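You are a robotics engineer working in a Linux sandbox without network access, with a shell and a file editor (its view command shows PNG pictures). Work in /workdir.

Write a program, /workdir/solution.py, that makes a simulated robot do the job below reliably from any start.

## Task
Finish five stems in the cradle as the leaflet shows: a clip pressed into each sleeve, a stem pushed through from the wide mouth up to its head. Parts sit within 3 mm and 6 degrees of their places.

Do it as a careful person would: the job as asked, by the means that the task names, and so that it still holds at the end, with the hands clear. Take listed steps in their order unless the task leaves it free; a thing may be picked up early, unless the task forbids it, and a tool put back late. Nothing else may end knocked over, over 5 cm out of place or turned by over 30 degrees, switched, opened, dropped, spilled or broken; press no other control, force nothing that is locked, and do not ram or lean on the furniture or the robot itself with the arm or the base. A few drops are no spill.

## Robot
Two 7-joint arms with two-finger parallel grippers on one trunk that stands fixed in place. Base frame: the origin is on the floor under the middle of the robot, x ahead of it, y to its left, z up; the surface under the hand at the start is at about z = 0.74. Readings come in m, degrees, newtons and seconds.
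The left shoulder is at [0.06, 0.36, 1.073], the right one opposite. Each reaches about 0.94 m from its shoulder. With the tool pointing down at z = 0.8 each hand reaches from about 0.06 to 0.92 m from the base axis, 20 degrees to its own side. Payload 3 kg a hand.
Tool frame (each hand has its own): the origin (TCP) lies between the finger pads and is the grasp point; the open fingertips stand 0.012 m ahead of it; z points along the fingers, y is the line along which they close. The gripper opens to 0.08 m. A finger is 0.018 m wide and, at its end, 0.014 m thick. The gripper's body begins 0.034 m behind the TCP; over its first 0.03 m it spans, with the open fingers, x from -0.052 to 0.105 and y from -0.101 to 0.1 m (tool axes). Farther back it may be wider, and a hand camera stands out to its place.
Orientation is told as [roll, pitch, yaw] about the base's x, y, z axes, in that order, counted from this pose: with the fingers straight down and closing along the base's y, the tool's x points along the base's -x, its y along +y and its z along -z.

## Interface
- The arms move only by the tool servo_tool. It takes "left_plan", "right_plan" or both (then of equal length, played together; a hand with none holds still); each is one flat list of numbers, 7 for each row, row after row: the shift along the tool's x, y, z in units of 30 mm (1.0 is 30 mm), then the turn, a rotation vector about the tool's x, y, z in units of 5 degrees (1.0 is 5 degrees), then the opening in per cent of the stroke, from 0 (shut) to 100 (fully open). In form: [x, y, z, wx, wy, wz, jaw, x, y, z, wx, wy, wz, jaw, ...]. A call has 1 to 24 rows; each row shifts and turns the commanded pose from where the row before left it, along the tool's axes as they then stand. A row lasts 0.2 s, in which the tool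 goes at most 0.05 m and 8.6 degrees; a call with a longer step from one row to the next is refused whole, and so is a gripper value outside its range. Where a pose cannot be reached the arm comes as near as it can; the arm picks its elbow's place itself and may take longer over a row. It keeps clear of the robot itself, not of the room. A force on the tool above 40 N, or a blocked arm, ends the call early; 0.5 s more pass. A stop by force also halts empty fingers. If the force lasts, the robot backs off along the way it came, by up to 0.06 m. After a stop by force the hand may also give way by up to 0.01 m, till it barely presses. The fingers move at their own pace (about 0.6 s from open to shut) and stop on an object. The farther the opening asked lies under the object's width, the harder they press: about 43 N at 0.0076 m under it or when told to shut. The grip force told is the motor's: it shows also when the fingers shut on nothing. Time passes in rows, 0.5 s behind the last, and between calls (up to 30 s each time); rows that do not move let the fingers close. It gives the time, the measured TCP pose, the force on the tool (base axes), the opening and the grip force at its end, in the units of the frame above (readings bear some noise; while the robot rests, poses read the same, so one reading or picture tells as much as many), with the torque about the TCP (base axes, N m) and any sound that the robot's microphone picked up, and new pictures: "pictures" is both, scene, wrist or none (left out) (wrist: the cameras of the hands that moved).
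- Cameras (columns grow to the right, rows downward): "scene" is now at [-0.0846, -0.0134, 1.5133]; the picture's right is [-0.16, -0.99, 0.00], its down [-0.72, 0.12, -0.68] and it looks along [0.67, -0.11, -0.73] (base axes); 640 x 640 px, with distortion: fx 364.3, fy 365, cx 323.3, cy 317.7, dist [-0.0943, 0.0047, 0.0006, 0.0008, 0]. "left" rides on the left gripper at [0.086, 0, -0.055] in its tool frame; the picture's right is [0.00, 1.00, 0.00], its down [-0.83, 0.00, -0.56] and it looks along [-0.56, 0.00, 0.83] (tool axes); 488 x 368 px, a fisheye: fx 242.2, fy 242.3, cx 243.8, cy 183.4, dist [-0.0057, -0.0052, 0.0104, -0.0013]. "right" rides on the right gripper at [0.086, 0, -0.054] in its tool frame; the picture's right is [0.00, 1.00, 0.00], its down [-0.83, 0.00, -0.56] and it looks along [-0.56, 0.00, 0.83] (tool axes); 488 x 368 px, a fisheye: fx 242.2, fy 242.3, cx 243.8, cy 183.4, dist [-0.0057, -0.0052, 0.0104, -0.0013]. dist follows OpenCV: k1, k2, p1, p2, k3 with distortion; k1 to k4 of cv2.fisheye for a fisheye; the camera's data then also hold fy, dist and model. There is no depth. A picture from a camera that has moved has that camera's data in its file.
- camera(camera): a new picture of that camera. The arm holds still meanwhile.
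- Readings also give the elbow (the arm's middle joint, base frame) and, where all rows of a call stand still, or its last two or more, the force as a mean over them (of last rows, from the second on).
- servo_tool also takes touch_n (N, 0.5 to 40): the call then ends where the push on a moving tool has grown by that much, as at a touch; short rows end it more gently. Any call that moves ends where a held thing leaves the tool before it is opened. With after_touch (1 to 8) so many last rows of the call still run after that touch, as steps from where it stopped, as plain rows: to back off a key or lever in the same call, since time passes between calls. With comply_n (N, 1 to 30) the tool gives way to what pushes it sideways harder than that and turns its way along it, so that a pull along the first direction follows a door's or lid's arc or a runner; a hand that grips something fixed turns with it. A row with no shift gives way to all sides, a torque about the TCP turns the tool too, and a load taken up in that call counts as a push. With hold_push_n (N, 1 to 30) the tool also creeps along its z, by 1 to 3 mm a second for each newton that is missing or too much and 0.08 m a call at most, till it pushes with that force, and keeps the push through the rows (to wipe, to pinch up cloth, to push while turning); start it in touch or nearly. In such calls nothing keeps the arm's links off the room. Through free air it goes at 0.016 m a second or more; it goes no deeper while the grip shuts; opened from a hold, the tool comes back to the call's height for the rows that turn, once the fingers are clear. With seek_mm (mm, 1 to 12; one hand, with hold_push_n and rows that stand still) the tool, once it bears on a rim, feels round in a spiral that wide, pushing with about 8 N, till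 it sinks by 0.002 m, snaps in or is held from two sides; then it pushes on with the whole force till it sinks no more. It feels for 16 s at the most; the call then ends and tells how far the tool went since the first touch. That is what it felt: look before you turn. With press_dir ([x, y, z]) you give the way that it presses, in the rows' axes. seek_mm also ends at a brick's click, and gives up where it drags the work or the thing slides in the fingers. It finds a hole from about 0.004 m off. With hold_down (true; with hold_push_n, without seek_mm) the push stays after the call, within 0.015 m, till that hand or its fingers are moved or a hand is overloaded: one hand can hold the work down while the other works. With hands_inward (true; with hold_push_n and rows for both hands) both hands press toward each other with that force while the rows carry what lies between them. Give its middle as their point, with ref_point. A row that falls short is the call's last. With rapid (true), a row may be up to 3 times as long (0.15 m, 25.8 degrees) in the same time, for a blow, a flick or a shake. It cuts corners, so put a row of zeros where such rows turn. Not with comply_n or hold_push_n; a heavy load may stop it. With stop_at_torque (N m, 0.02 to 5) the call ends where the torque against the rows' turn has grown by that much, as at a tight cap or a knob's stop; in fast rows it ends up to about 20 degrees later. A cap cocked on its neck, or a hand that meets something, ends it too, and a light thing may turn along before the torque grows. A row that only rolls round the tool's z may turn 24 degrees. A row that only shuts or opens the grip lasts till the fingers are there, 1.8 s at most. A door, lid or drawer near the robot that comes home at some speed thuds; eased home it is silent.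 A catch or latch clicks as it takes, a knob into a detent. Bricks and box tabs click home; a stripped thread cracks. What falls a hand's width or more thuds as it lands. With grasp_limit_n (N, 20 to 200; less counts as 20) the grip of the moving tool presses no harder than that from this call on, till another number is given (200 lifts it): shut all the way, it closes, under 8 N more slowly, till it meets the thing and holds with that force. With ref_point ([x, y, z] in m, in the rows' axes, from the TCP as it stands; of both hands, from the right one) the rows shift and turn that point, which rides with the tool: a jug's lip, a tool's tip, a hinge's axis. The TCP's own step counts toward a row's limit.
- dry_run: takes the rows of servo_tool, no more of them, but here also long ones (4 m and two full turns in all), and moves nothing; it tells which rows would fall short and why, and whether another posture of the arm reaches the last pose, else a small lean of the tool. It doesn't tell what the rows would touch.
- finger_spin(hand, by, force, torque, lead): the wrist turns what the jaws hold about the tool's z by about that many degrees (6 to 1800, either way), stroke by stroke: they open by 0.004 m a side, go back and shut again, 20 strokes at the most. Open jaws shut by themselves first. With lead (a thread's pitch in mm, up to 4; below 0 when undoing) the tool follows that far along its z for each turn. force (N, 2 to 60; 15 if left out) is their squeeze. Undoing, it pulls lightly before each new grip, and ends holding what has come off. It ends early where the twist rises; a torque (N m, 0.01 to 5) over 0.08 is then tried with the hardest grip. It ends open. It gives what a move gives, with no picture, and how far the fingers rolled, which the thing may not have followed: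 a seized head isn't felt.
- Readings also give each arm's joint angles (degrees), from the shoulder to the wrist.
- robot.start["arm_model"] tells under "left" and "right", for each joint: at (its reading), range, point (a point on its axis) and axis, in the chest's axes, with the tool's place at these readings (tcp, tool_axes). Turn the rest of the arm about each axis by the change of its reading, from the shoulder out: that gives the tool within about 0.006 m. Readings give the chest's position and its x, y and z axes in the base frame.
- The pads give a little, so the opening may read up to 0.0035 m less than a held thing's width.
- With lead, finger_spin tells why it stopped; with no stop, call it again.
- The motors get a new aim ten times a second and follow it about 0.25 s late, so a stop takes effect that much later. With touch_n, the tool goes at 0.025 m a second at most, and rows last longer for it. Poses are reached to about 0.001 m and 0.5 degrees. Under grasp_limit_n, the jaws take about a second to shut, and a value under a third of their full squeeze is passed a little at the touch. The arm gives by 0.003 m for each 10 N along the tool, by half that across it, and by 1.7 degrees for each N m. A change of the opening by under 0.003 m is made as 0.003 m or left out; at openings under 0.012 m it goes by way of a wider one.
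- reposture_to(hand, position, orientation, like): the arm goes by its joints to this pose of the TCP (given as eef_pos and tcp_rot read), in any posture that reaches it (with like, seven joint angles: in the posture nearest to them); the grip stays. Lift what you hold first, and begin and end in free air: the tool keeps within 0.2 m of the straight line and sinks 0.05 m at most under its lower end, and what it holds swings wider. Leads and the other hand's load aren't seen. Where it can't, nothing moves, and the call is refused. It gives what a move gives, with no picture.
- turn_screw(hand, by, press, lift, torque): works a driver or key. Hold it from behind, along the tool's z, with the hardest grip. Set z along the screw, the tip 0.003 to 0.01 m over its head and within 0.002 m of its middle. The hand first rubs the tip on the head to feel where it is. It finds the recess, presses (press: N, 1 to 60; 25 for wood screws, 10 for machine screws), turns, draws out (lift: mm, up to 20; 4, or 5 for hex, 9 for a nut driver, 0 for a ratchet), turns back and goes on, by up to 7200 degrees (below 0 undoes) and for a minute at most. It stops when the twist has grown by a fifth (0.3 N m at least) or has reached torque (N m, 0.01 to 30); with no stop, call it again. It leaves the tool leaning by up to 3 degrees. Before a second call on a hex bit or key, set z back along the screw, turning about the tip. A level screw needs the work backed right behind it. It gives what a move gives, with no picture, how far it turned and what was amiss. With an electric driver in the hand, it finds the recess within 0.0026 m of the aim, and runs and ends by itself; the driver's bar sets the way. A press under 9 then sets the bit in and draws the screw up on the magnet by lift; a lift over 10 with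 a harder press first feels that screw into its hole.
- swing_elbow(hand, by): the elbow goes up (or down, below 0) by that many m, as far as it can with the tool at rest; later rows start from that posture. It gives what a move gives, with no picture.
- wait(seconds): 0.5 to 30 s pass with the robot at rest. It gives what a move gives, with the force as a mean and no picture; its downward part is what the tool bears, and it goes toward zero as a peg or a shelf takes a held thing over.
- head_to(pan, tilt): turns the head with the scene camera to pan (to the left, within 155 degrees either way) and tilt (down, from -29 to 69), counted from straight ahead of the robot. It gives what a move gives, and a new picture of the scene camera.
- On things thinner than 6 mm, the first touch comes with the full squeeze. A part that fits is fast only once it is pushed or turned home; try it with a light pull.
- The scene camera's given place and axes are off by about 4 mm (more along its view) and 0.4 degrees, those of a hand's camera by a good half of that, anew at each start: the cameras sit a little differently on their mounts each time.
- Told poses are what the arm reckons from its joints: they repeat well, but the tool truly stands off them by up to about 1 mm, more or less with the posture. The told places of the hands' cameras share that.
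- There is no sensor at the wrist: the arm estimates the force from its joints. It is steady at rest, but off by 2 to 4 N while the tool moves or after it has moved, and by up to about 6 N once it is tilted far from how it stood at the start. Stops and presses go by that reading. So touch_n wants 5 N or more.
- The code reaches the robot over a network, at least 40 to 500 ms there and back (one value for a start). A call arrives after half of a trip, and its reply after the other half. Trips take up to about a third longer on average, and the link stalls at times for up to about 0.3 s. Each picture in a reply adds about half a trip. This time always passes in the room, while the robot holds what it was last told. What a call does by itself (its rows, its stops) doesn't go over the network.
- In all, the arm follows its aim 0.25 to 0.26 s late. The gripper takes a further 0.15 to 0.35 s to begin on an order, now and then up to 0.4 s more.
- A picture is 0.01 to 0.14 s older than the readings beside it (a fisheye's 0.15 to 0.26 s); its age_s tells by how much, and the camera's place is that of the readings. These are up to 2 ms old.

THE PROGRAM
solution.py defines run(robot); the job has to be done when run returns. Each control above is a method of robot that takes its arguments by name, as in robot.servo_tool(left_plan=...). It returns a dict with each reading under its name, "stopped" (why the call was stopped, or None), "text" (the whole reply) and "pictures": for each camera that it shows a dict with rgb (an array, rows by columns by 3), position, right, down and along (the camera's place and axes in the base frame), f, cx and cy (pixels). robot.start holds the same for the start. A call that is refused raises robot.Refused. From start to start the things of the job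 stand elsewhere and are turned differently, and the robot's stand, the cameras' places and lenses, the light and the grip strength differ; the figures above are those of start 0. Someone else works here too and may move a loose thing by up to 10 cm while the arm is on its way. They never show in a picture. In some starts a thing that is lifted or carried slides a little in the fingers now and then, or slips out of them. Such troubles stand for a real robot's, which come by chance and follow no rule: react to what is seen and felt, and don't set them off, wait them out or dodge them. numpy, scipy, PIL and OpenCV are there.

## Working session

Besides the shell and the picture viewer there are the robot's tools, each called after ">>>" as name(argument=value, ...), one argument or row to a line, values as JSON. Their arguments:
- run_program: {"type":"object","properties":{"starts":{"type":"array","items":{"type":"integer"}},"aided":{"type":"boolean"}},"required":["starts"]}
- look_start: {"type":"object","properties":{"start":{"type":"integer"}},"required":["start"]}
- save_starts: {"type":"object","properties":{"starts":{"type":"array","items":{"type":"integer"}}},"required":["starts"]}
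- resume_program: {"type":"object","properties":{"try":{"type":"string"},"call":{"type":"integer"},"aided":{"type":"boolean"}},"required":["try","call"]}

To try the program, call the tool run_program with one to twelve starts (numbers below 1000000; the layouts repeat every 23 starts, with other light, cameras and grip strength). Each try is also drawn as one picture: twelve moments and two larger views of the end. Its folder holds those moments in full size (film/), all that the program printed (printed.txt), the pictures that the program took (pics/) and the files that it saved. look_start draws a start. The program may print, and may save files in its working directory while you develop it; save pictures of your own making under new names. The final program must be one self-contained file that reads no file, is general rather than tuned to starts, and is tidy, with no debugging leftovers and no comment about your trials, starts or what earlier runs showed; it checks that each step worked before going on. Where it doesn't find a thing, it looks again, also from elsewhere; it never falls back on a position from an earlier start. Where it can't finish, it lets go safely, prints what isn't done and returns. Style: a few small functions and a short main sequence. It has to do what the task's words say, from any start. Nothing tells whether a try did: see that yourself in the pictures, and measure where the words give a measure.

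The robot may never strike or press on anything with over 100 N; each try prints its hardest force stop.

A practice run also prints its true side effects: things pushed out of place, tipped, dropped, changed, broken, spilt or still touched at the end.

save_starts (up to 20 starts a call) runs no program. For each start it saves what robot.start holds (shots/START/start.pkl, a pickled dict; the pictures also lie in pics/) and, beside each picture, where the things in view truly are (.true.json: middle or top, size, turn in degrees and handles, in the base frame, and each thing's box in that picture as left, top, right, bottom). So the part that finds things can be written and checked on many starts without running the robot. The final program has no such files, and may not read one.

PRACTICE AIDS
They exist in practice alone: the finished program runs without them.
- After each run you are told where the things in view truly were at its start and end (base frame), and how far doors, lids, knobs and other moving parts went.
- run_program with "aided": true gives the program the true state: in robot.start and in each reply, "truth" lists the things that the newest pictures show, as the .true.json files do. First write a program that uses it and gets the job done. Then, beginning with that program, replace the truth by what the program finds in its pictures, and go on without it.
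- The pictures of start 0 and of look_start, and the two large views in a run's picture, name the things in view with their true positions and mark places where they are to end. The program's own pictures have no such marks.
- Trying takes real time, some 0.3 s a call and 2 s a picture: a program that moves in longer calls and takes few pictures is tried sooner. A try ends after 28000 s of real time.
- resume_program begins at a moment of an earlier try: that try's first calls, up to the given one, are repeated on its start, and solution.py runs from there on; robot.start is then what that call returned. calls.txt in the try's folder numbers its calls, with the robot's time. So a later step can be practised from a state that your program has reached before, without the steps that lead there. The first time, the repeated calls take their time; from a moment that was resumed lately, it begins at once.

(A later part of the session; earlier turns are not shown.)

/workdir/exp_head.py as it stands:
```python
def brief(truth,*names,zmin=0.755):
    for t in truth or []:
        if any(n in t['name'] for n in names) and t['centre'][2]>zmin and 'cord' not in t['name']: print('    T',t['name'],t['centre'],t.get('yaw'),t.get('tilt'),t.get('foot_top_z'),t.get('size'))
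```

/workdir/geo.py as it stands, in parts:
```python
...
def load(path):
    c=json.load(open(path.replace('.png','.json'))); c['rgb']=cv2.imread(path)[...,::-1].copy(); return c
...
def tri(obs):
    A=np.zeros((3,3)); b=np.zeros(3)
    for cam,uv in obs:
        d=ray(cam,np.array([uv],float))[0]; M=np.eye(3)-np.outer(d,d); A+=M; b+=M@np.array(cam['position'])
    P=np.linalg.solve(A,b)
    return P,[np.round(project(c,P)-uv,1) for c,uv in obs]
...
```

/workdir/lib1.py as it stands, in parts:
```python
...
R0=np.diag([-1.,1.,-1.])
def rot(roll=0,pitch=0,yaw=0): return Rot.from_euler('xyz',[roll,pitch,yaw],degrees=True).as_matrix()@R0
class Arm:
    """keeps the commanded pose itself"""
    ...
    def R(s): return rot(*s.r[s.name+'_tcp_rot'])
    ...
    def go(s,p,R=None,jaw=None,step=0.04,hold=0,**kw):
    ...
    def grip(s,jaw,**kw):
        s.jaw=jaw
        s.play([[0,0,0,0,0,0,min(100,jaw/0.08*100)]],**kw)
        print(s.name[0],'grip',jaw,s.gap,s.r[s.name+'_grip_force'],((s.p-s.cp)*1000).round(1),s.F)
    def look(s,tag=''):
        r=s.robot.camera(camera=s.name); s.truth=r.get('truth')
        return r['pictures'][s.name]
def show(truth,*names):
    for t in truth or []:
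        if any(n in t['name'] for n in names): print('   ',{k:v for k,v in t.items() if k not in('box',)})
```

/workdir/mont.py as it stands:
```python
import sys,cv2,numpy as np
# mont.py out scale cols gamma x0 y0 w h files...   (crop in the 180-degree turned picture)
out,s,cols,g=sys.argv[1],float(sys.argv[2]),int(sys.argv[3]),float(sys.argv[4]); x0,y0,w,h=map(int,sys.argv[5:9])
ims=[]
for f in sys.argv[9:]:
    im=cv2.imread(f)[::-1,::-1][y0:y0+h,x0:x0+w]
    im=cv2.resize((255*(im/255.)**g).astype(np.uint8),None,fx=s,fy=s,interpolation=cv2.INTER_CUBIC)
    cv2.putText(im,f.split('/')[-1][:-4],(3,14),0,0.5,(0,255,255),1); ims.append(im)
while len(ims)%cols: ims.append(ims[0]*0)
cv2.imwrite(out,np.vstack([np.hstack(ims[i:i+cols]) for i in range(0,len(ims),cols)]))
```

View /workdir/tmp/a.png

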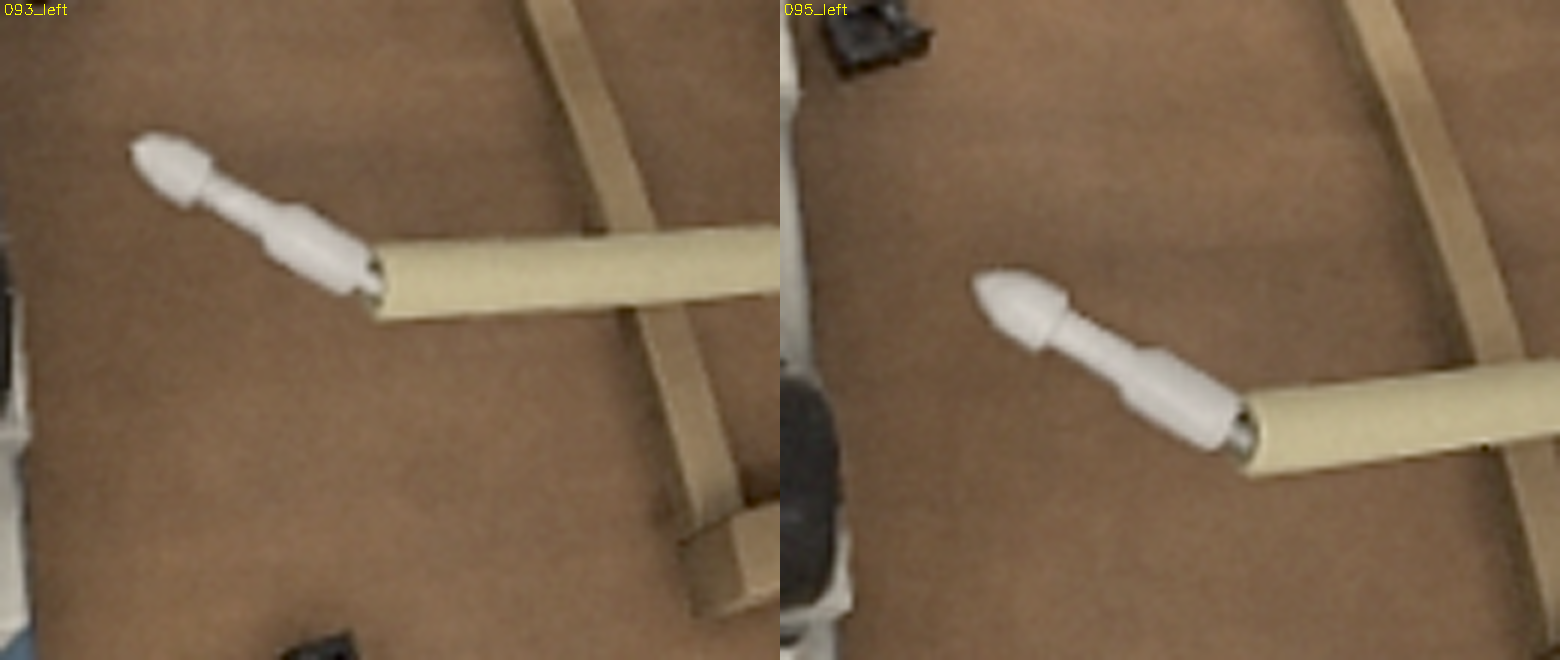

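View /workdir/tmp/b.png

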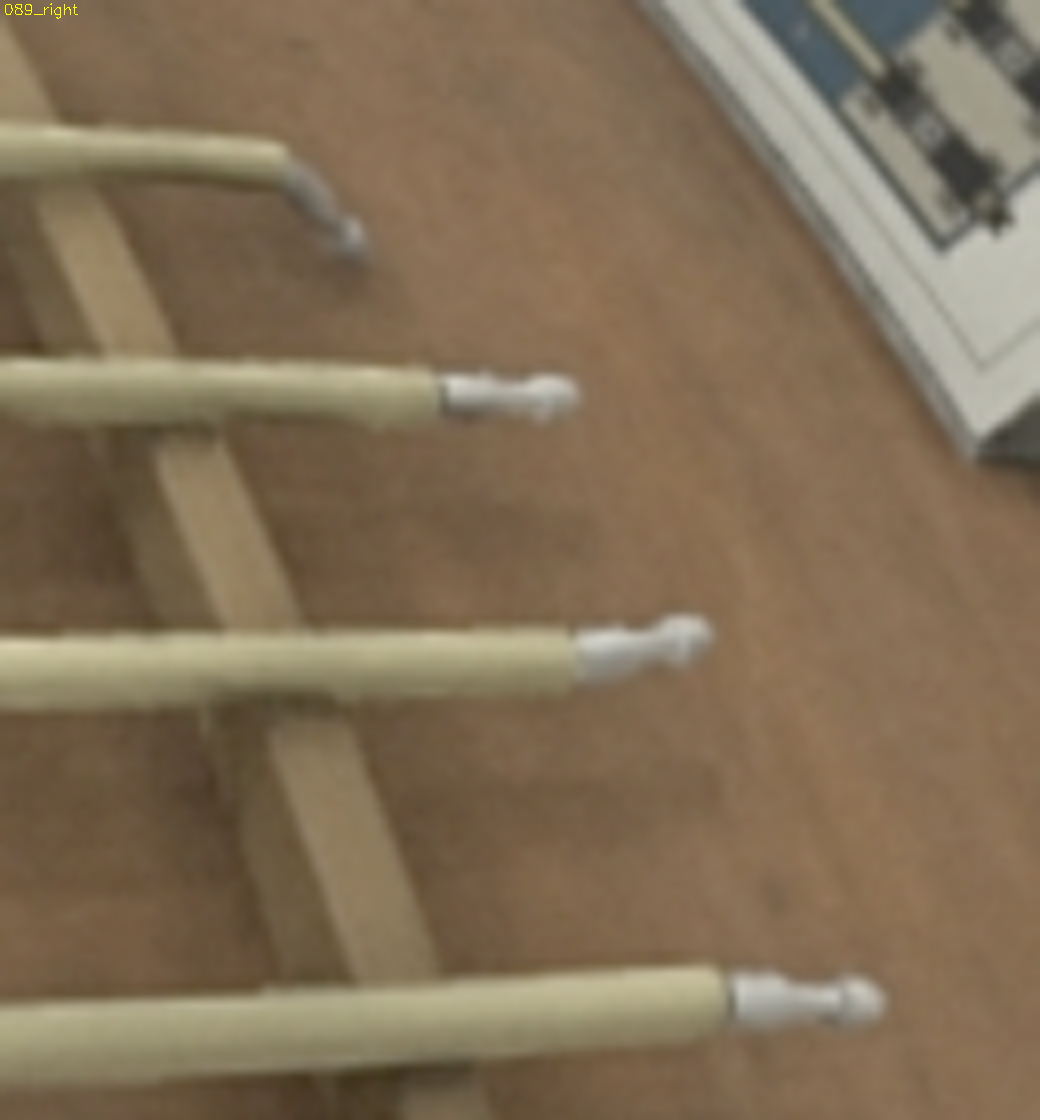

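```bash
cd /workdir; tail -3 runs/010_start0/calls.txt; python - <<'E'
from geo import *
a=load('runs/010_start0/pics/093_left.png');b=load('runs/010_start0/pics/095_left.png')
f=lambda x,y:(487-(290+x/6-0.42),367-(180+y/6-0.42))
print(tri([(a,f(133,148)),(b,f(975-780,282))]))
print(tri([(a,f(380,283)),(b,f(1252-780,435))]))
E
cat lib1.py exp_head.py > solution.py; cat >> solution.py <<'E'
def run(robot):
    L=Arm(robot,'left'); R=Arm(robot,'right'); R.jaw=0
    R.cp=np.array([0.6803,-0.331,0.781]); R.cR=rot(0,0,90)
    L.go([0.66,-0.09,0.86],rot(0,0,0))
    R.go([0.6803,-0.331,0.81])
    L.look(); print({t['name'] for t in L.truth}); show(L.truth,'tip')
    for a in (-5,-10,-20,0,10,20,0):
        R.go(R.cp,Rot.from_euler('y',a,degrees=True).as_matrix()@rot(0,0,90),hold=5); L.look(); show(L.truth,'tip')
    L.go([0.72,-0.09,0.86],rot(0,0,0)); L.look()
    L.go([0.62,-0.09,0.84],rot(0,-20,0)); L.look()
E
```

```text
71 110.5 s camera
72 112.1 s servo_tool
73 112.6 s camera
(array([ 0.69264556, -0.11386696,  0.78045928]), [array([-0.,  0.]), array([ 0., -0.])])
(array([ 0.67823642, -0.1330191 ,  0.78281785]), [array([-0.2,  0.1]), array([ 0.2, -0.1])])
```

>>> resume_program(
  try="runs/010_start0",
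  call=73,
  aided=true,
)

```text
start 0: the program ran to its end; ended at 146 s after 21 calls; force stops 0; side effects: th stem1 is still touched; picture: runs/011_start0/film.png
truly, at the start (base frame, m): bare sleeve middle [0.587, 0.191, 0.748], turned 5.0 degrees; bare stem middle [0.7, -0.21, 0.755], turned 6.0 degrees; bare sleeve middle [0.587, 0.114, 0.748], turned 165.0 degrees; bare stem middle [0.702, -0.245, 0.755], turned 4.0 degrees; bare sleeve middle [0.849, 0.142, 0.748], turned -135.0 degrees; bare stem middle [0.704, -0.281, 0.755], turned 3.0 degrees; bare sleeve middle [0.725, 0.118, 0.748], turned -28.0 degrees; bare stem middle [0.706, -0.317, 0.755], turned 2.0 degrees; bare sleeve middle [0.795, 0.307, 0.748], turned 124.0 degrees; bare stem middle [0.708, -0.353, 0.755], turned 0.0 degrees; roller clip middle [0.708, 0.245, 0.742], turned -179.0 degrees; tied white cord middle [0.538, -0.235, 0.741]; tied white cord middle [0.539, -0.266, 0.741]; tied white cord middle [0.54, -0.301, 0.74]; tied white cord middle [0.541, -0.336, 0.74]; tied white cord middle [0.543, -0.368, 0.739]
truly, at the end (base frame, m): bare sleeve middle [0.68, -0.067, 0.776], turned 90.0 degrees; bare stem middle [0.68, -0.235, 0.805], turned 90.0 degrees; bare sleeve middle [0.587, 0.114, 0.748], turned 165.0 degrees; bare stem middle [0.7, -0.24, 0.755], turned 3.0 degrees; bare sleeve middle [0.849, 0.142, 0.748], turned -135.0 degrees; bare stem middle [0.704, -0.281, 0.755], turned 3.0 degrees; bare sleeve middle [0.725, 0.118, 0.748], turned -28.0 degrees; bare stem middle [0.71, -0.315, 0.755], turned -2.0 degrees; bare sleeve middle [0.795, 0.307, 0.748], turned 124.0 degrees; bare stem middle [0.698, -0.375, 0.75], turned 15.0 degrees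; roller clip middle [0.68, -0.065, 0.784], turned 90.0 degrees; roller clip middle [0.652, -0.14, 0.742], turned -170.0 degrees; roller clip middle [0.743, -0.121, 0.742], turned -71.0 degrees; roller clip middle [0.644, -0.055, 0.742], turned 171.0 degrees; tied white cord middle [0.649, -0.368, 0.768]; white tip middle [0.687, -0.123, 0.809], turned to -34.0 degrees (shut 0.0, open 90.0)
truly, parts that move: white tip turns from 0 (shut) to 90 (open) degrees: 4 at the start, -34.3 to 4 on the way, -34 at the end
: [0.68, -0.133, 0.809], 'now': -34.3, 'shut_open': [0.0, 90.0]}
r go [ 680.3 -331.   810. ] err [-0.2  0.6  0.5] [-0.   0.2  0.2] F [ 0.3 -1.5 -0.5] gap 0.0105 q [-13  35  15 114 -18  28 -76] t 119.3
    {'name': 'white tip', 'centre': [0.687, -0.122, 0.811], 'moves': 'turns', 'axis': [-0.08, -0.03, 1.0], 'pivot': [0.68, -0.133, 0.81], 'now': -34.3, 'shut_open': [0.0, 90.0]}
r go [ 680.3 -331.   810. ] err [0.3 0.4 0.2] [-0.1  0.2  0.2] F [-0.3  0.6 -0.6] gap 0.0105 q [-12  34  13 117 -20  21 -73] t 122.3
    {'name': 'white tip', 'centre': [0.687, -0.122, 0.811], 'moves': 'turns', 'axis': [-0.16, -0.03, 0.99], 'pivot': [0.68, -0.133, 0.809], 'now': -33.9, 'shut_open': [0.0, 90.0]}
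r go [ 680.3 -331.   810. ] err [0.5 0.4 0.1] [-0.1 -0.1  0.2] F [-0.3 -1.1 -1.3] gap 0.0105 q [ -5  33   5 123 -26   4 -66] t 125.5
    {'name': 'white tip', 'centre': [0.687, -0.122, 0.812], 'moves': 'turns', 'axis': [-0.34, -0.03, 0.94], 'pivot': [0.681, -0.133, 0.809], 'now': -31.7, 'shut_open': [0.0, 90.0]}
r go [ 680.3 -331.   810. ] err [0.3 0.1 0.1] [0.2 0.1 0.2] F [0.3 0.1 0.5] gap 0.0105 q [-14  36  17 110 -16  36 -77] t 129.0
    {'name': 'white tip', 'centre': [0.687, -0.123, 0.81], 'moves': 'turns', 'axis': [0.01, -0.04, 1.0], 'pivot': [0.68, -0.134, 0.81], 'now': -31.4, 'shut_open': [0.0, 90.0]}
r go [ 680.3 -331.   810. ] err [ 0.   0.7 -0.2] [ 0.3 -0.3  0.2] F [-1.1  1.6  1.5] gap 0.0105 q [-14  40  18 102 -14  51 -79] t 132.2
    {'name': 'white tip', 'centre': [0.686, -0.122, 0.809], 'moves': 'turns', 'axis': [0.17, -0.04, 0.98], 'pivot': [0.679, -0.133, 0.81], 'now': -32.0, 'shut_open': [0.0, 90.0]}
r go [ 680.3 -331.   810. ] err [ 0.  -0.2  0. ] [-0.   0.1  0.3] F [ 0.9 -0.7  0.7] gap 0.0105 q [-12  45  17  91 -12  66 -80] t 135.6
    {'name': 'white tip', 'centre': [0.686, -0.123, 0.807], 'moves': 'turns', 'axis': [0.35, -0.03, 0.94], 'pivot': [0.679, -0.134, 0.809], 'now': -33.4, 'shut_open': [0.0, 90.0]}
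r go [ 680.3 -331.   810. ] err [ 0.2 -0.2 -0.4] [ 0.  -0.1  0.2] F [-0.2  1.3 -0.4] gap 0.0105 q [-14  36  17 110 -17  36 -77] t 139.0
    {'name': 'white tip', 'centre': [0.687, -0.123, 0.809], 'moves': 'turns', 'axis': [0.0, -0.03, 1.0], 'pivot': [0.68, -0.134, 0.809], 'now': -34.0, 'shut_open': [0.0, 90.0]}
l go [720. -90. 860.] err [-0.5 -0.2  0. ] [-0.1  0.2  0.1] F [0.2 0.1 2.2] gap 0.0797 q [34 66  0 44  0 70 34] t 142.0
l go [620. -90. 840.] err [0.4 0.7 0.5] [ 0.  -0.2  0.1] F [ 0.4 -0.3  0.5] gap 0.0797 q [ 51  42 -12  99 -13  26  54] t 144.6
```

View /workdir/runs/011_start0/film.png

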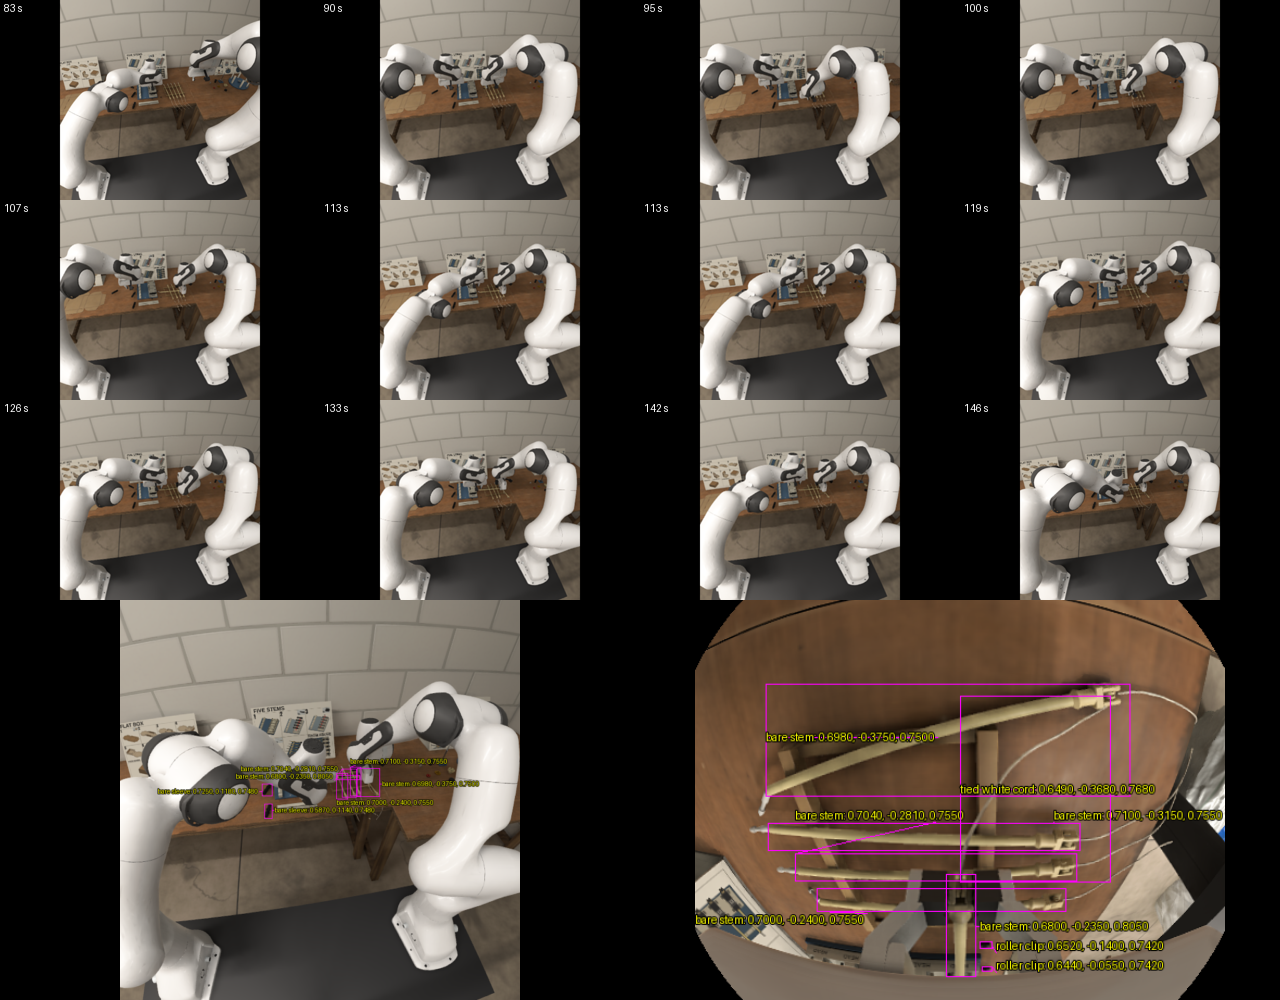

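```bash
cd /workdir; python mont.py tmp/a.png 1.2 3 0.7 0 0 488 368 $(ls runs/011_start0/pics/*_left.png | tail -10 | sed -n '1p;2p;4p;5p;7p;8p;9p;10p'); head -c 1200 runs/011_start0/printed.txt
```

```text
l go [660. -90. 860.] err [-0.2  0.6  0.1] [-0.2 -0.3  0.1] F [ 1.5 -0.3  1.7] gap 0.0797 q [37 50  0 74  0 56 37] t 114.9
r go [ 680.3 -331.   810. ] err [-0.3  0.1 -0.8] [-0.   0.1  0.2] F [ 1.9 -0.9 -1.8] gap 0.0105 q [-13  36  16 110 -16  36 -77] t 116.2
{'tied white cord', 'bare stem', 'bare sleeve', 'roller clip', 'white tip'}
    {'name': 'white tip', 'centre': [0.688, -0.122, 0.81], 'moves': 'turns', 'axis': [0.01, -0.03, 1.0], 'pivot': [0.68, -0.133, 0.809], 'now': -34.3, 'shut_open': [0.0, 90.0]}
r go [ 680.3 -331.   810. ] err [-0.2  0.6  0.5] [-0.   0.2  0.2] F [ 0.3 -1.5 -0.5] gap 0.0105 q [-13  35  15 114 -18  28 -76] t 119.3
    {'name': 'white tip', 'centre': [0.687, -0.122, 0.811], 'moves': 'turns', 'axis': [-0.08, -0.03, 1.0], 'pivot': [0.68, -0.133, 0.81], 'now': -34.3, 'shut_open': [0.0, 90.0]}
r go [ 680.3 -331.   810. ] err [0.3 0.4 0.2] [-0.1  0.2  0.2] F [-0.3  0.6 -0.6] gap 0.0105 q [-12  34  13 117 -20  21 -73] t 122.3
    {'name': 'white tip', 'centre': [0.687, -0.122, 0.811], 'moves': 'turns', 'axis': [-0.16, -0.03, 0.99], 'pivot': [0.68, -0.133, 0.809], 'now': -33.9, 'shut_open': [0.0, 90.0]}
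r go [ 680.3 -331.   810. ] err [0.5 0.4 0.1] [-0.1 -0.1  0.2
```

View /workdir/tmp/a.png

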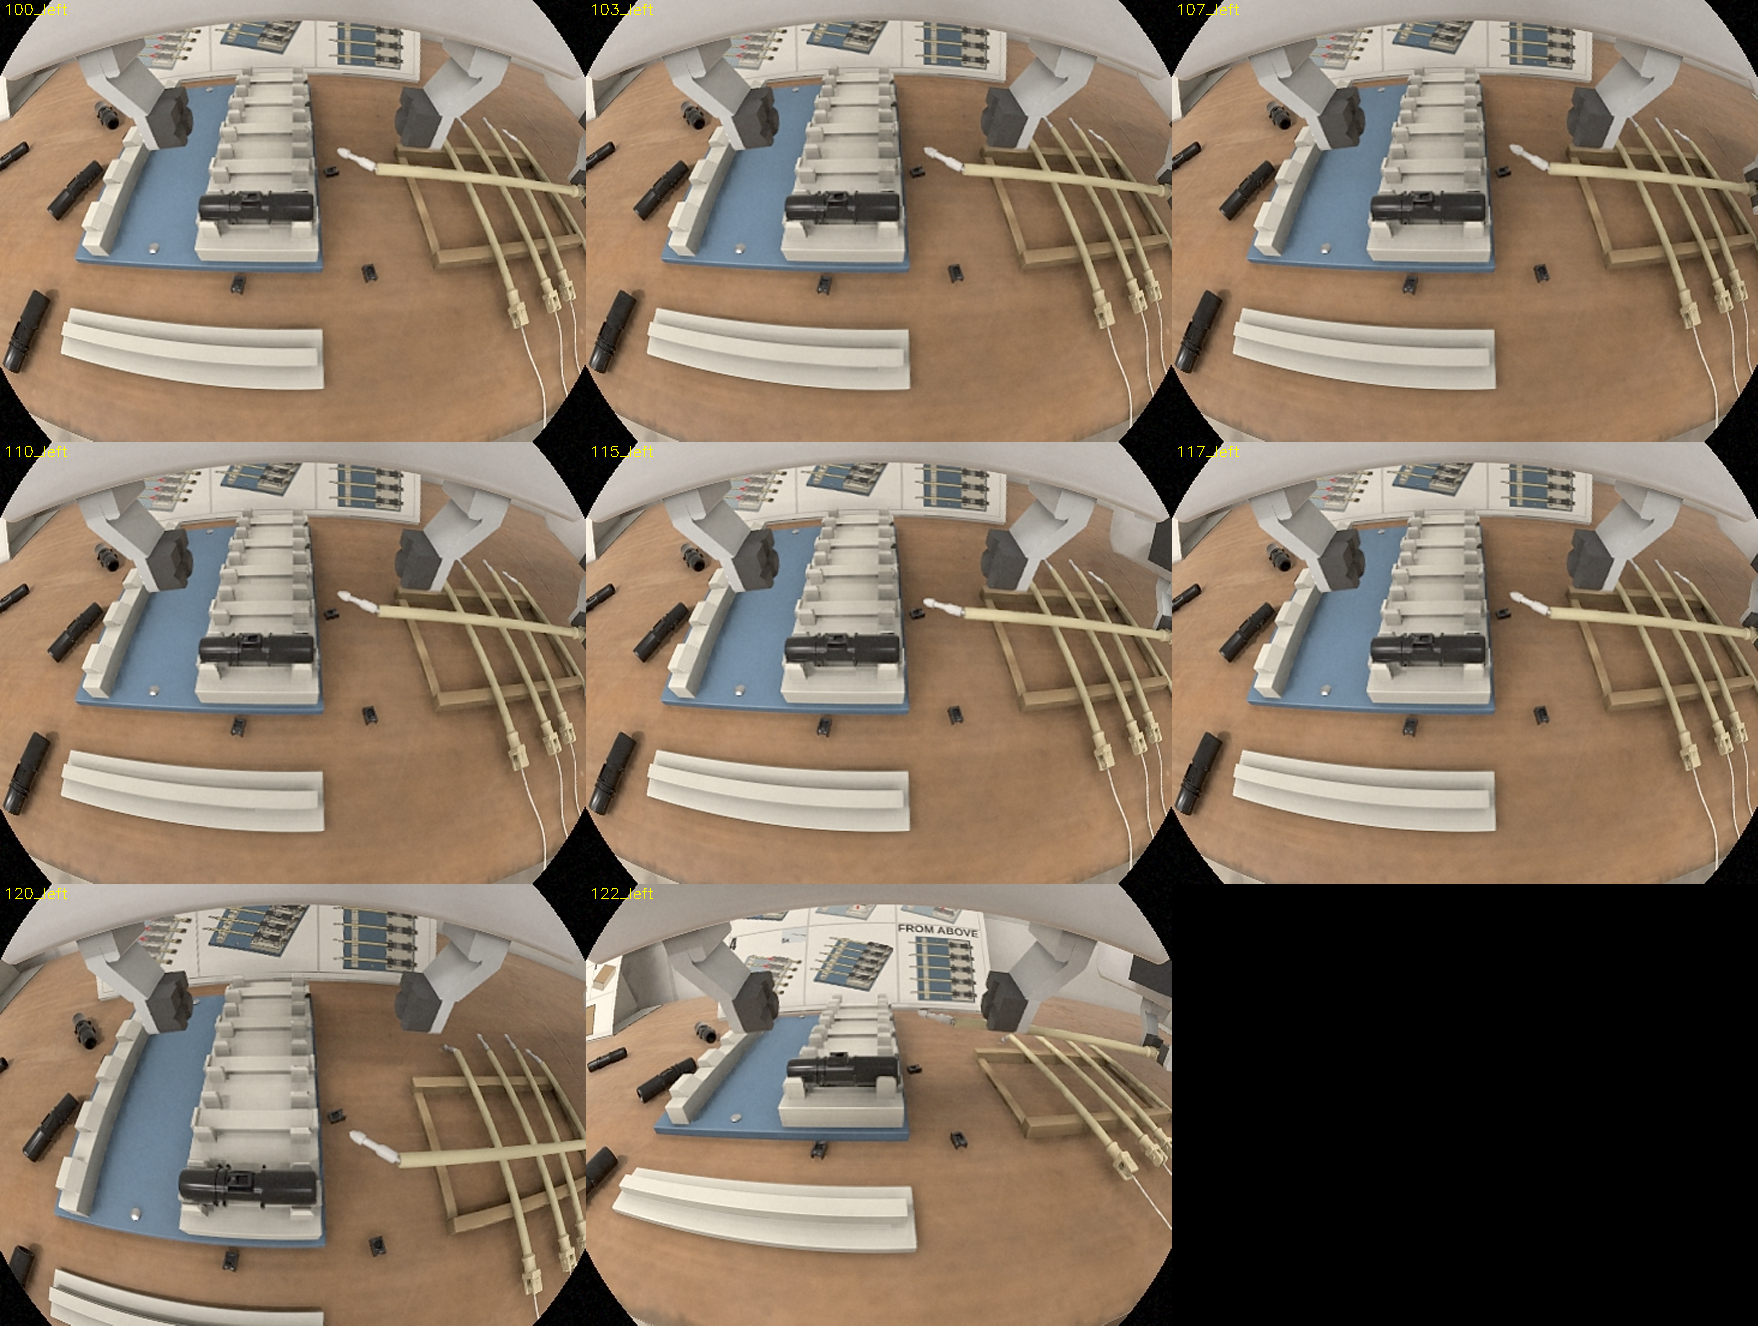

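```bash
cd /workdir; python - <<'E'
import numpy as np,pickle
s=pickle.load(open('shots/0/start.pkl','rb'))
for j in s['arm_model']['right']['joints'] if isinstance(s['arm_model']['right'],dict) and 'joints' in s['arm_model']['right'] else [s['arm_model']['right']]: print(j)
def dist(p,z):
    V=np.array(p)-0.207*z-[0,0,1.073]; a=V@z; b=np.sqrt(V@V-a*a); return np.hypot(a,b-0.088)
for dx in (0.71,0.755,0.80):
  print('dx',dx)
  for th in (0,10,20,25,45):
    out=[]
    for ph in (0,4,8,12,16,20):
        t,f=np.radians([th,ph]); z=np.array([np.cos(t)*np.sin(f),np.sin(t),-np.cos(t)*np.cos(f)])
        dy=[d for d in np.arange(0,0.6,0.002) if dist(np.array([dx,d,0.776])-0.005*z,z)<0.714]
        out.append(round(max(dy),3) if dy else None)
    print(th,out)
E
```

```text
{'at': [7.89, -0.69, 4.43, 125.06, 0.05, 55.6, 12.3], 'range': [[-164.0, 164.0], [-99.0, 99.0], [-164.0, 164.0], [6.0, 174.0], [-164.0, 164.0], [-33.0, 179.0], [-209.0, 119.0]], 'point': [[0.06, -0.36, 0.0], [0.06, -0.36, 0.0], [0.0562, -0.3605, 0.316], [0.1368, -0.3429, 0.317], [0.492, -0.2655, 0.1683], [0.492, -0.2655, 0.1683], [0.5781, -0.2468, 0.0613]], 'axis': [[0.0, 0.0, 1.0], [-0.1373, 0.9905, 0.0], [-0.0119, -0.0016, 0.9999], [-0.2134, 0.977, -0.0009], [0.8065, 0.1756, -0.5646], [-0.2129, 0.9771, -0.0002], [0.0005, -0.0001, -1.0]], 'slides': [False, False, False, False, False, False, False], 'tcp': [0.5781, -0.2468, -0.0387], 'tool_axes': [[-1.0, 0.0003, -0.0005], [0.0002, 1.0, -0.0001], [0.0005, -0.0001, -1.0]]}
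dx 0.71
0 [np.float64(0.36), np.float64(0.386), np.float64(0.41), np.float64(0.43), np.float64(0.448), np.float64(0.462)]
10 [np.float64(0.394), np.float64(0.418), np.float64(0.44), np.float64(0.458), np.float64(0.474), np.float64(0.488)]
20 [np.float64(0.424), np.float64(0.446), np.float64(0.464), np.float64(0.482), np.float64(0.496), np.float64(0.508)]
25 [np.float64(0.436), np.float64(0.456), np.float64(0.474), np.float64(0.49), np.float64(0.504), np.float64(0.516)]
45 [np.float64(0.47), np.float64(0.486), np.float64(0.498), np.float64(0.51), np.float64(0.52), np.float64(0.528)]
dx 0.755
0 [np.float64(0.254), np.float64(0.292), np.float64(0.322), np.float64(0.35), np.float64(0.372), np.float64(0.392)]
10 [np.float64(0.288), np.float64(0.324), np.float64(0.352), np.float64(0.378), np.float64(0.4), np.float64(0.418)]
20 [np.float64(0.316), np.float64(0.35), np.float64(0.376), np.float64(0.4), np.float64(0.42), np.float64(0.436)]
25 [np.float64(0.328), np.float64(0.36), np.float64(0.386), np.float64(0.408), np.float64(0.426), np.float64(0.442)]
45 [np.float64(0.358), np.float64(0.384), np.float64(0.404), np.float64(0.422), np.float64(0.436), np.float64(0.448)]
dx 0.8
0 [None, np.float64(0.128), np.float64(0.192), np.float64(0.236), np.float64(0.27), np.float64(0.298)]
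10 [None, np.float64(0.158), np.float64(0.22), np.float64(0.264), np.float64(0.296), np.float64(0.322)]
20 [None, np.float64(0.178), np.float64(0.242), np.float64(0.282), np.float64(0.314), np.float64(0.338)]
25 [None, np.float64(0.184), np.float64(0.248), np.float64(0.288), np.float64(0.318), np.float64(0.342)]
45 [None, None, np.float64(0.232), np.float64(0.28), np.float64(0.312), np.float64(0.336)]
```

```bash
cd /workdir; cat >> exp_head.py <<'E'
def stemR(psi,th,ph=0):
    return Rot.from_euler('ZXY',[psi,-ph,-th],degrees=True).as_matrix()@R0
def tips(truth):
    for t in truth or []:
        if 'tip' in t['name']: print('    tip',t['pivot'],t['now'],t['axis'])
E
cat lib1.py exp_head.py > solution.py; cat >> solution.py <<'E'
def run(robot):
    L=Arm(robot,'left'); R=Arm(robot,'right'); L.jaw=0.08
    L.go([0.66,0.10,0.90])
    psi=0; u=np.array([np.cos(np.radians(psi)),np.sin(np.radians(psi)),0]); c=np.array([0.708,-0.353,0.755])
    Rg=stemR(psi,20); g=c-u*0.096-Rg[:,2]*0.004
    R.go([0.80,-0.33,0.85],stemR(psi,10)); R.look(); tips(R.truth)
    R.go(g+[0,0,0.03],Rg,jaw=0.02); R.look()
    R.go(g,step=0.02); R.look()
    R.grip(0,grasp_limit_n=25); R.look(); brief(R.truth,'stem',zmin=0.7)
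    R.go(g+[0,0,0.12],step=0.02,grasp_limit_n=200); R.look(); brief(R.truth,'stem'); tips(R.truth)
    y0=-0.101-0.24; Ri=stemR(90,20); o=-Ri[:,2]*0.004
    R.go(o+[0.6803,y0,0.88],Ri,step=0.02); R.look(); brief(R.truth,'stem'); tips(R.truth)
    R.go(o+[0.6803,y0,0.776],step=0.02); R.look()
    L.go([0.72,-0.08,0.83],rot()); L.look(); brief(L.truth,'stem','sleeve'); tips(L.truth)
E
```

```text
(no output)
```

>>> resume_program(
  try="runs/008_start0",
  call=55,
  aided=true,
)

```text
start 0: the program ran to its end; ended at 112 s after 17 calls; force stops 0; side effects: th stem5 is still touched; picture: runs/012_start0/film.png
truly, at the start (base frame, m): bare sleeve middle [0.587, 0.191, 0.748], turned 5.0 degrees; bare stem middle [0.7, -0.21, 0.755], turned 6.0 degrees; bare sleeve middle [0.587, 0.114, 0.748], turned 165.0 degrees; bare stem middle [0.702, -0.245, 0.755], turned 4.0 degrees; bare sleeve middle [0.849, 0.142, 0.748], turned -135.0 degrees; bare stem middle [0.704, -0.281, 0.755], turned 3.0 degrees; bare sleeve middle [0.725, 0.118, 0.748], turned -28.0 degrees; bare stem middle [0.706, -0.317, 0.755], turned 2.0 degrees; bare sleeve middle [0.795, 0.307, 0.748], turned 124.0 degrees; bare stem middle [0.708, -0.353, 0.755], turned 0.0 degrees; roller clip middle [0.708, 0.245, 0.742], turned -179.0 degrees; tied white cord middle [0.538, -0.235, 0.741]; tied white cord middle [0.539, -0.266, 0.741]; tied white cord middle [0.54, -0.301, 0.74]; tied white cord middle [0.541, -0.336, 0.74]; tied white cord middle [0.543, -0.368, 0.739]
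truly, at the end (base frame, m): bare sleeve middle [0.68, -0.067, 0.776], turned 90.0 degrees; bare stem middle [0.7, -0.21, 0.755], turned 6.0 degrees; bare sleeve middle [0.587, 0.114, 0.748], turned 165.0 degrees; bare stem middle [0.702, -0.245, 0.755], turned 4.0 degrees; bare sleeve middle [0.849, 0.142, 0.748], turned -135.0 degrees; bare stem middle [0.704, -0.281, 0.755], turned 3.0 degrees; bare sleeve middle [0.725, 0.118, 0.748], turned -28.0 degrees; bare stem middle [0.706, -0.317, 0.755], turned 2.0 degrees; bare sleeve middle [0.795, 0.307, 0.748], turned 124.0 degrees; bare stem middle [0.68, -0.244, 0.776], turned 90.0 degrees; roller clip middle [0.68, -0.065, 0.784], turned 90.0 degrees; roller clip middle [0.652, -0.14, 0.742], turned -170.0 degrees; roller clip middle [0.743, -0.121, 0.742], turned -71.0 degrees; roller clip middle [0.644, -0.055, 0.742], turned 171.0 degrees; tied white cord middle [0.702, -0.4, 0.752]; stem rest middle [0.717, -0.28, 0.746], turned -87.0 degrees
truly, parts that move: white tip turns from 0 (shut) to 90 (open) degrees: 4 at the start, 4 to 4 on the way, 4 at the end; white tip turns from 0 (shut) to 90 (open) degrees: 8 at the start, 8 to 8 on the way, 8 at the end; white tip turns from 0 (shut) to 90 (open) degrees: -5 at the start, -5 to -5 on the way, -5 at the end
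l go [660. 100. 900.] err [-0.8  0.3 -1. ] [-0.1 -0.2 -0.1] F [ 0.2 -0.5  0.8] gap 0.0797 q [ 25  30  -2 103   1  47  23] t 86.3
r go [ 800. -330.  850.] err [0.1 0.  0.2] [-0.1  0.3 -0.2] F [-0.5  0.   0.4] gap 0.08 q [ 4 45 -2 88  1 38  2] t 89.1
    tip [0.807, -0.313, 0.755] 8.0 [0.0, 0.0, 1.0]
    tip [0.809, -0.352, 0.755] -5.0 [0.0, 0.0, 1.0]
r go [ 610.6 -353.   788.8] err [-0.3 -0.6  0.2] [-0.2 -0.2 -0.2] F [-3.2 -1.   1.1] gap 0.0195 q [  2  30  -1 137   2  -7   0] t 92.2
r go [ 610.6 -353.   758.8] err [0.1 0.3 0.1] [-0.2 -0.1 -0.2] F [-1.4  0.6 -0.4] gap 0.0195 q [  2  35  -1 135   2 -10   0] t 94.4
r grip 0 0.0112 20.6 [ 0.2  0.  -0.3] [-2.4 -0.1  0.1]
    T bare stem [0.7, -0.21, 0.755] 6.0 0 [0.751, 0.759] [0.203, 0.012, 0.008]
    T bare stem [0.702, -0.245, 0.755] 4.0 0 [0.751, 0.759] [0.203, 0.012, 0.008]
    T bare stem [0.704, -0.281, 0.755] 3.0 0 [0.751, 0.759] [0.203, 0.012, 0.008]
    T bare stem [0.706, -0.317, 0.755] 2.0 0 [0.751, 0.759] [0.203, 0.012, 0.008]
    T bare stem [0.708, -0.353, 0.755] 0.0 0 [0.751, 0.759] [0.203, 0.012, 0.008]
r go [ 610.6 -353.   878.8] err [-0.7 -0.3 -0.8] [-0.2  0.  -0.2] F [-0.5 -1.2 -3.5] gap 0.0109 q [  4  15  -3 140   1   5   0] t 100.0
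    T bare stem [0.707, -0.353, 0.875] 0.0 0 [0.87, 0.879] [0.203, 0.012, 0.008]
r go [ 680.3 -342.4  883.8] err [-0.6 -0.  -0.2] [-0.1 -0.2 -0.3] F [ 0.6 -0.1 -0.6] gap 0.0109 q [-39  34  40 112  -1  42 -93] t 104.3
    T bare stem [0.68, -0.245, 0.88] 90.0 0 [0.875, 0.884] [0.203, 0.012, 0.008]
r go [ 680.3 -342.4  779.8] err [-0.8  0.3 -0.6] [-0.1  0.  -0.1] F [ 0.2  1.  -1.6] gap 0.0109 q [-34  46  33 109  -6  33 -94] t 107.3
l go [720. -80. 830.] err [-0.2 -0.1 -0.1] [-0.1 -0.2  0.2] F [-0.1 -1.2  1.2] gap 0.0797 q [34 66  0 50  0 64 34] t 110.5
    T bare sleeve [0.68, -0.067, 0.776] 90.0 0 [0.767, 0.784] [0.068, 0.023, 0.017]
    T bare stem [0.68, -0.244, 0.776] 90.0 0 [0.771, 0.78] [0.203, 0.012, 0.008]
```

```bash
cd /workdir; python mont.py tmp/a.png 1.2 3 0.7 0 0 488 368 runs/012_start0/pics/*_right.png $(ls runs/012_start0/pics/*_left.png | tail -1); tail -1 runs/012_start0/calls.txt
```

```text
72 111.0 s camera
```

View /workdir/tmp/a.png

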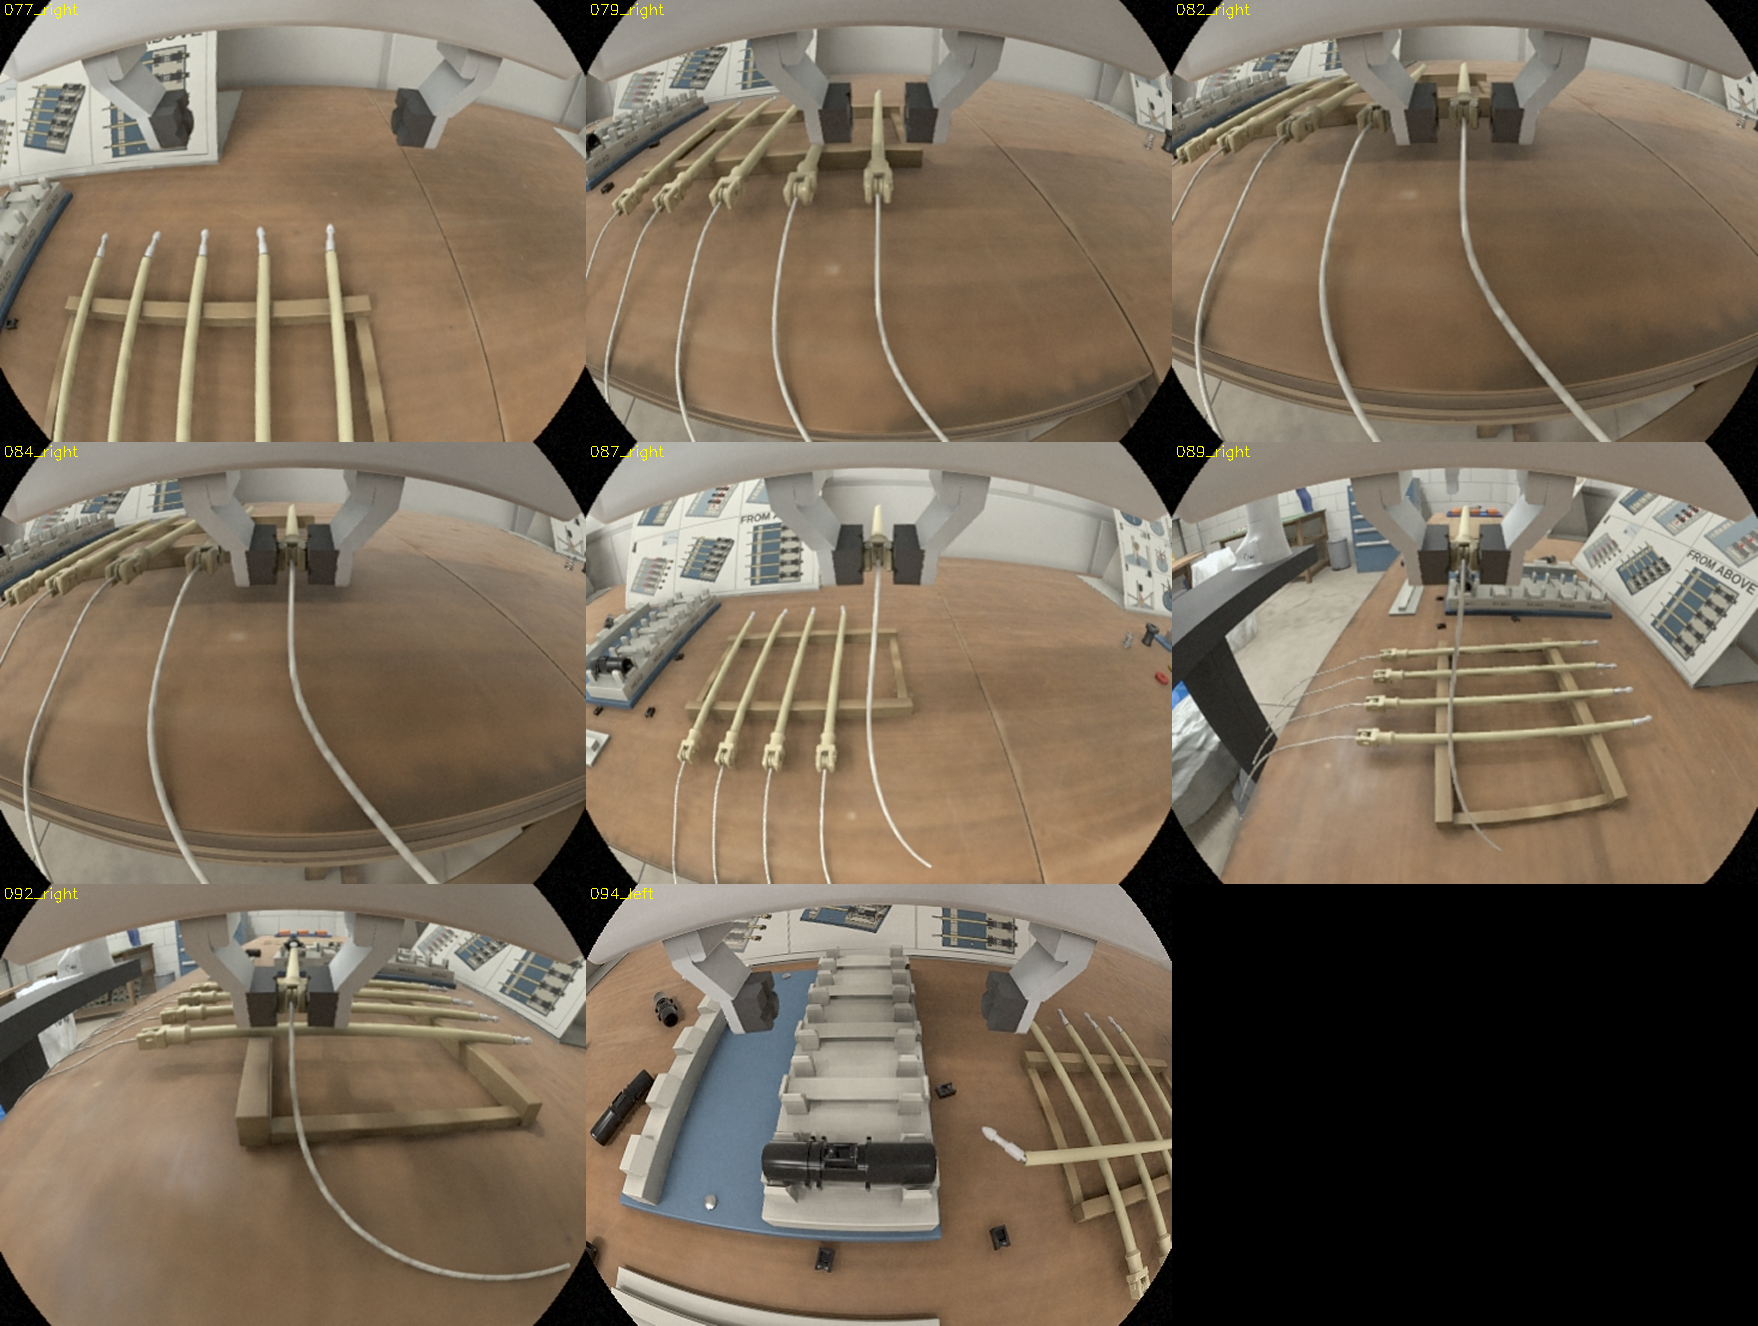

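```bash
cd /workdir; python mont.py tmp/a.png 8 5 0.8 224 30 40 70 runs/012_start0/pics/08[2479]_right.png runs/012_start0/pics/092_right.png; cat runs/012_start0/pics/094_left.json | head -c 600
```

```text
{"position": [0.6333, -0.079, 0.8831], "right": [-0.0041, 1.0, -0.003], "down": [0.8242, 0.0052, 0.5664], "along": [0.5664, -0.0001, -0.8242], "f": 242.2, "cx": 243.8, "cy": 183.4, "fy": 242.3, "dist": [-0.0057, -0.0052, 0.0104, -0.0013], "model": "fisheye", "age_s": 0.184}
```

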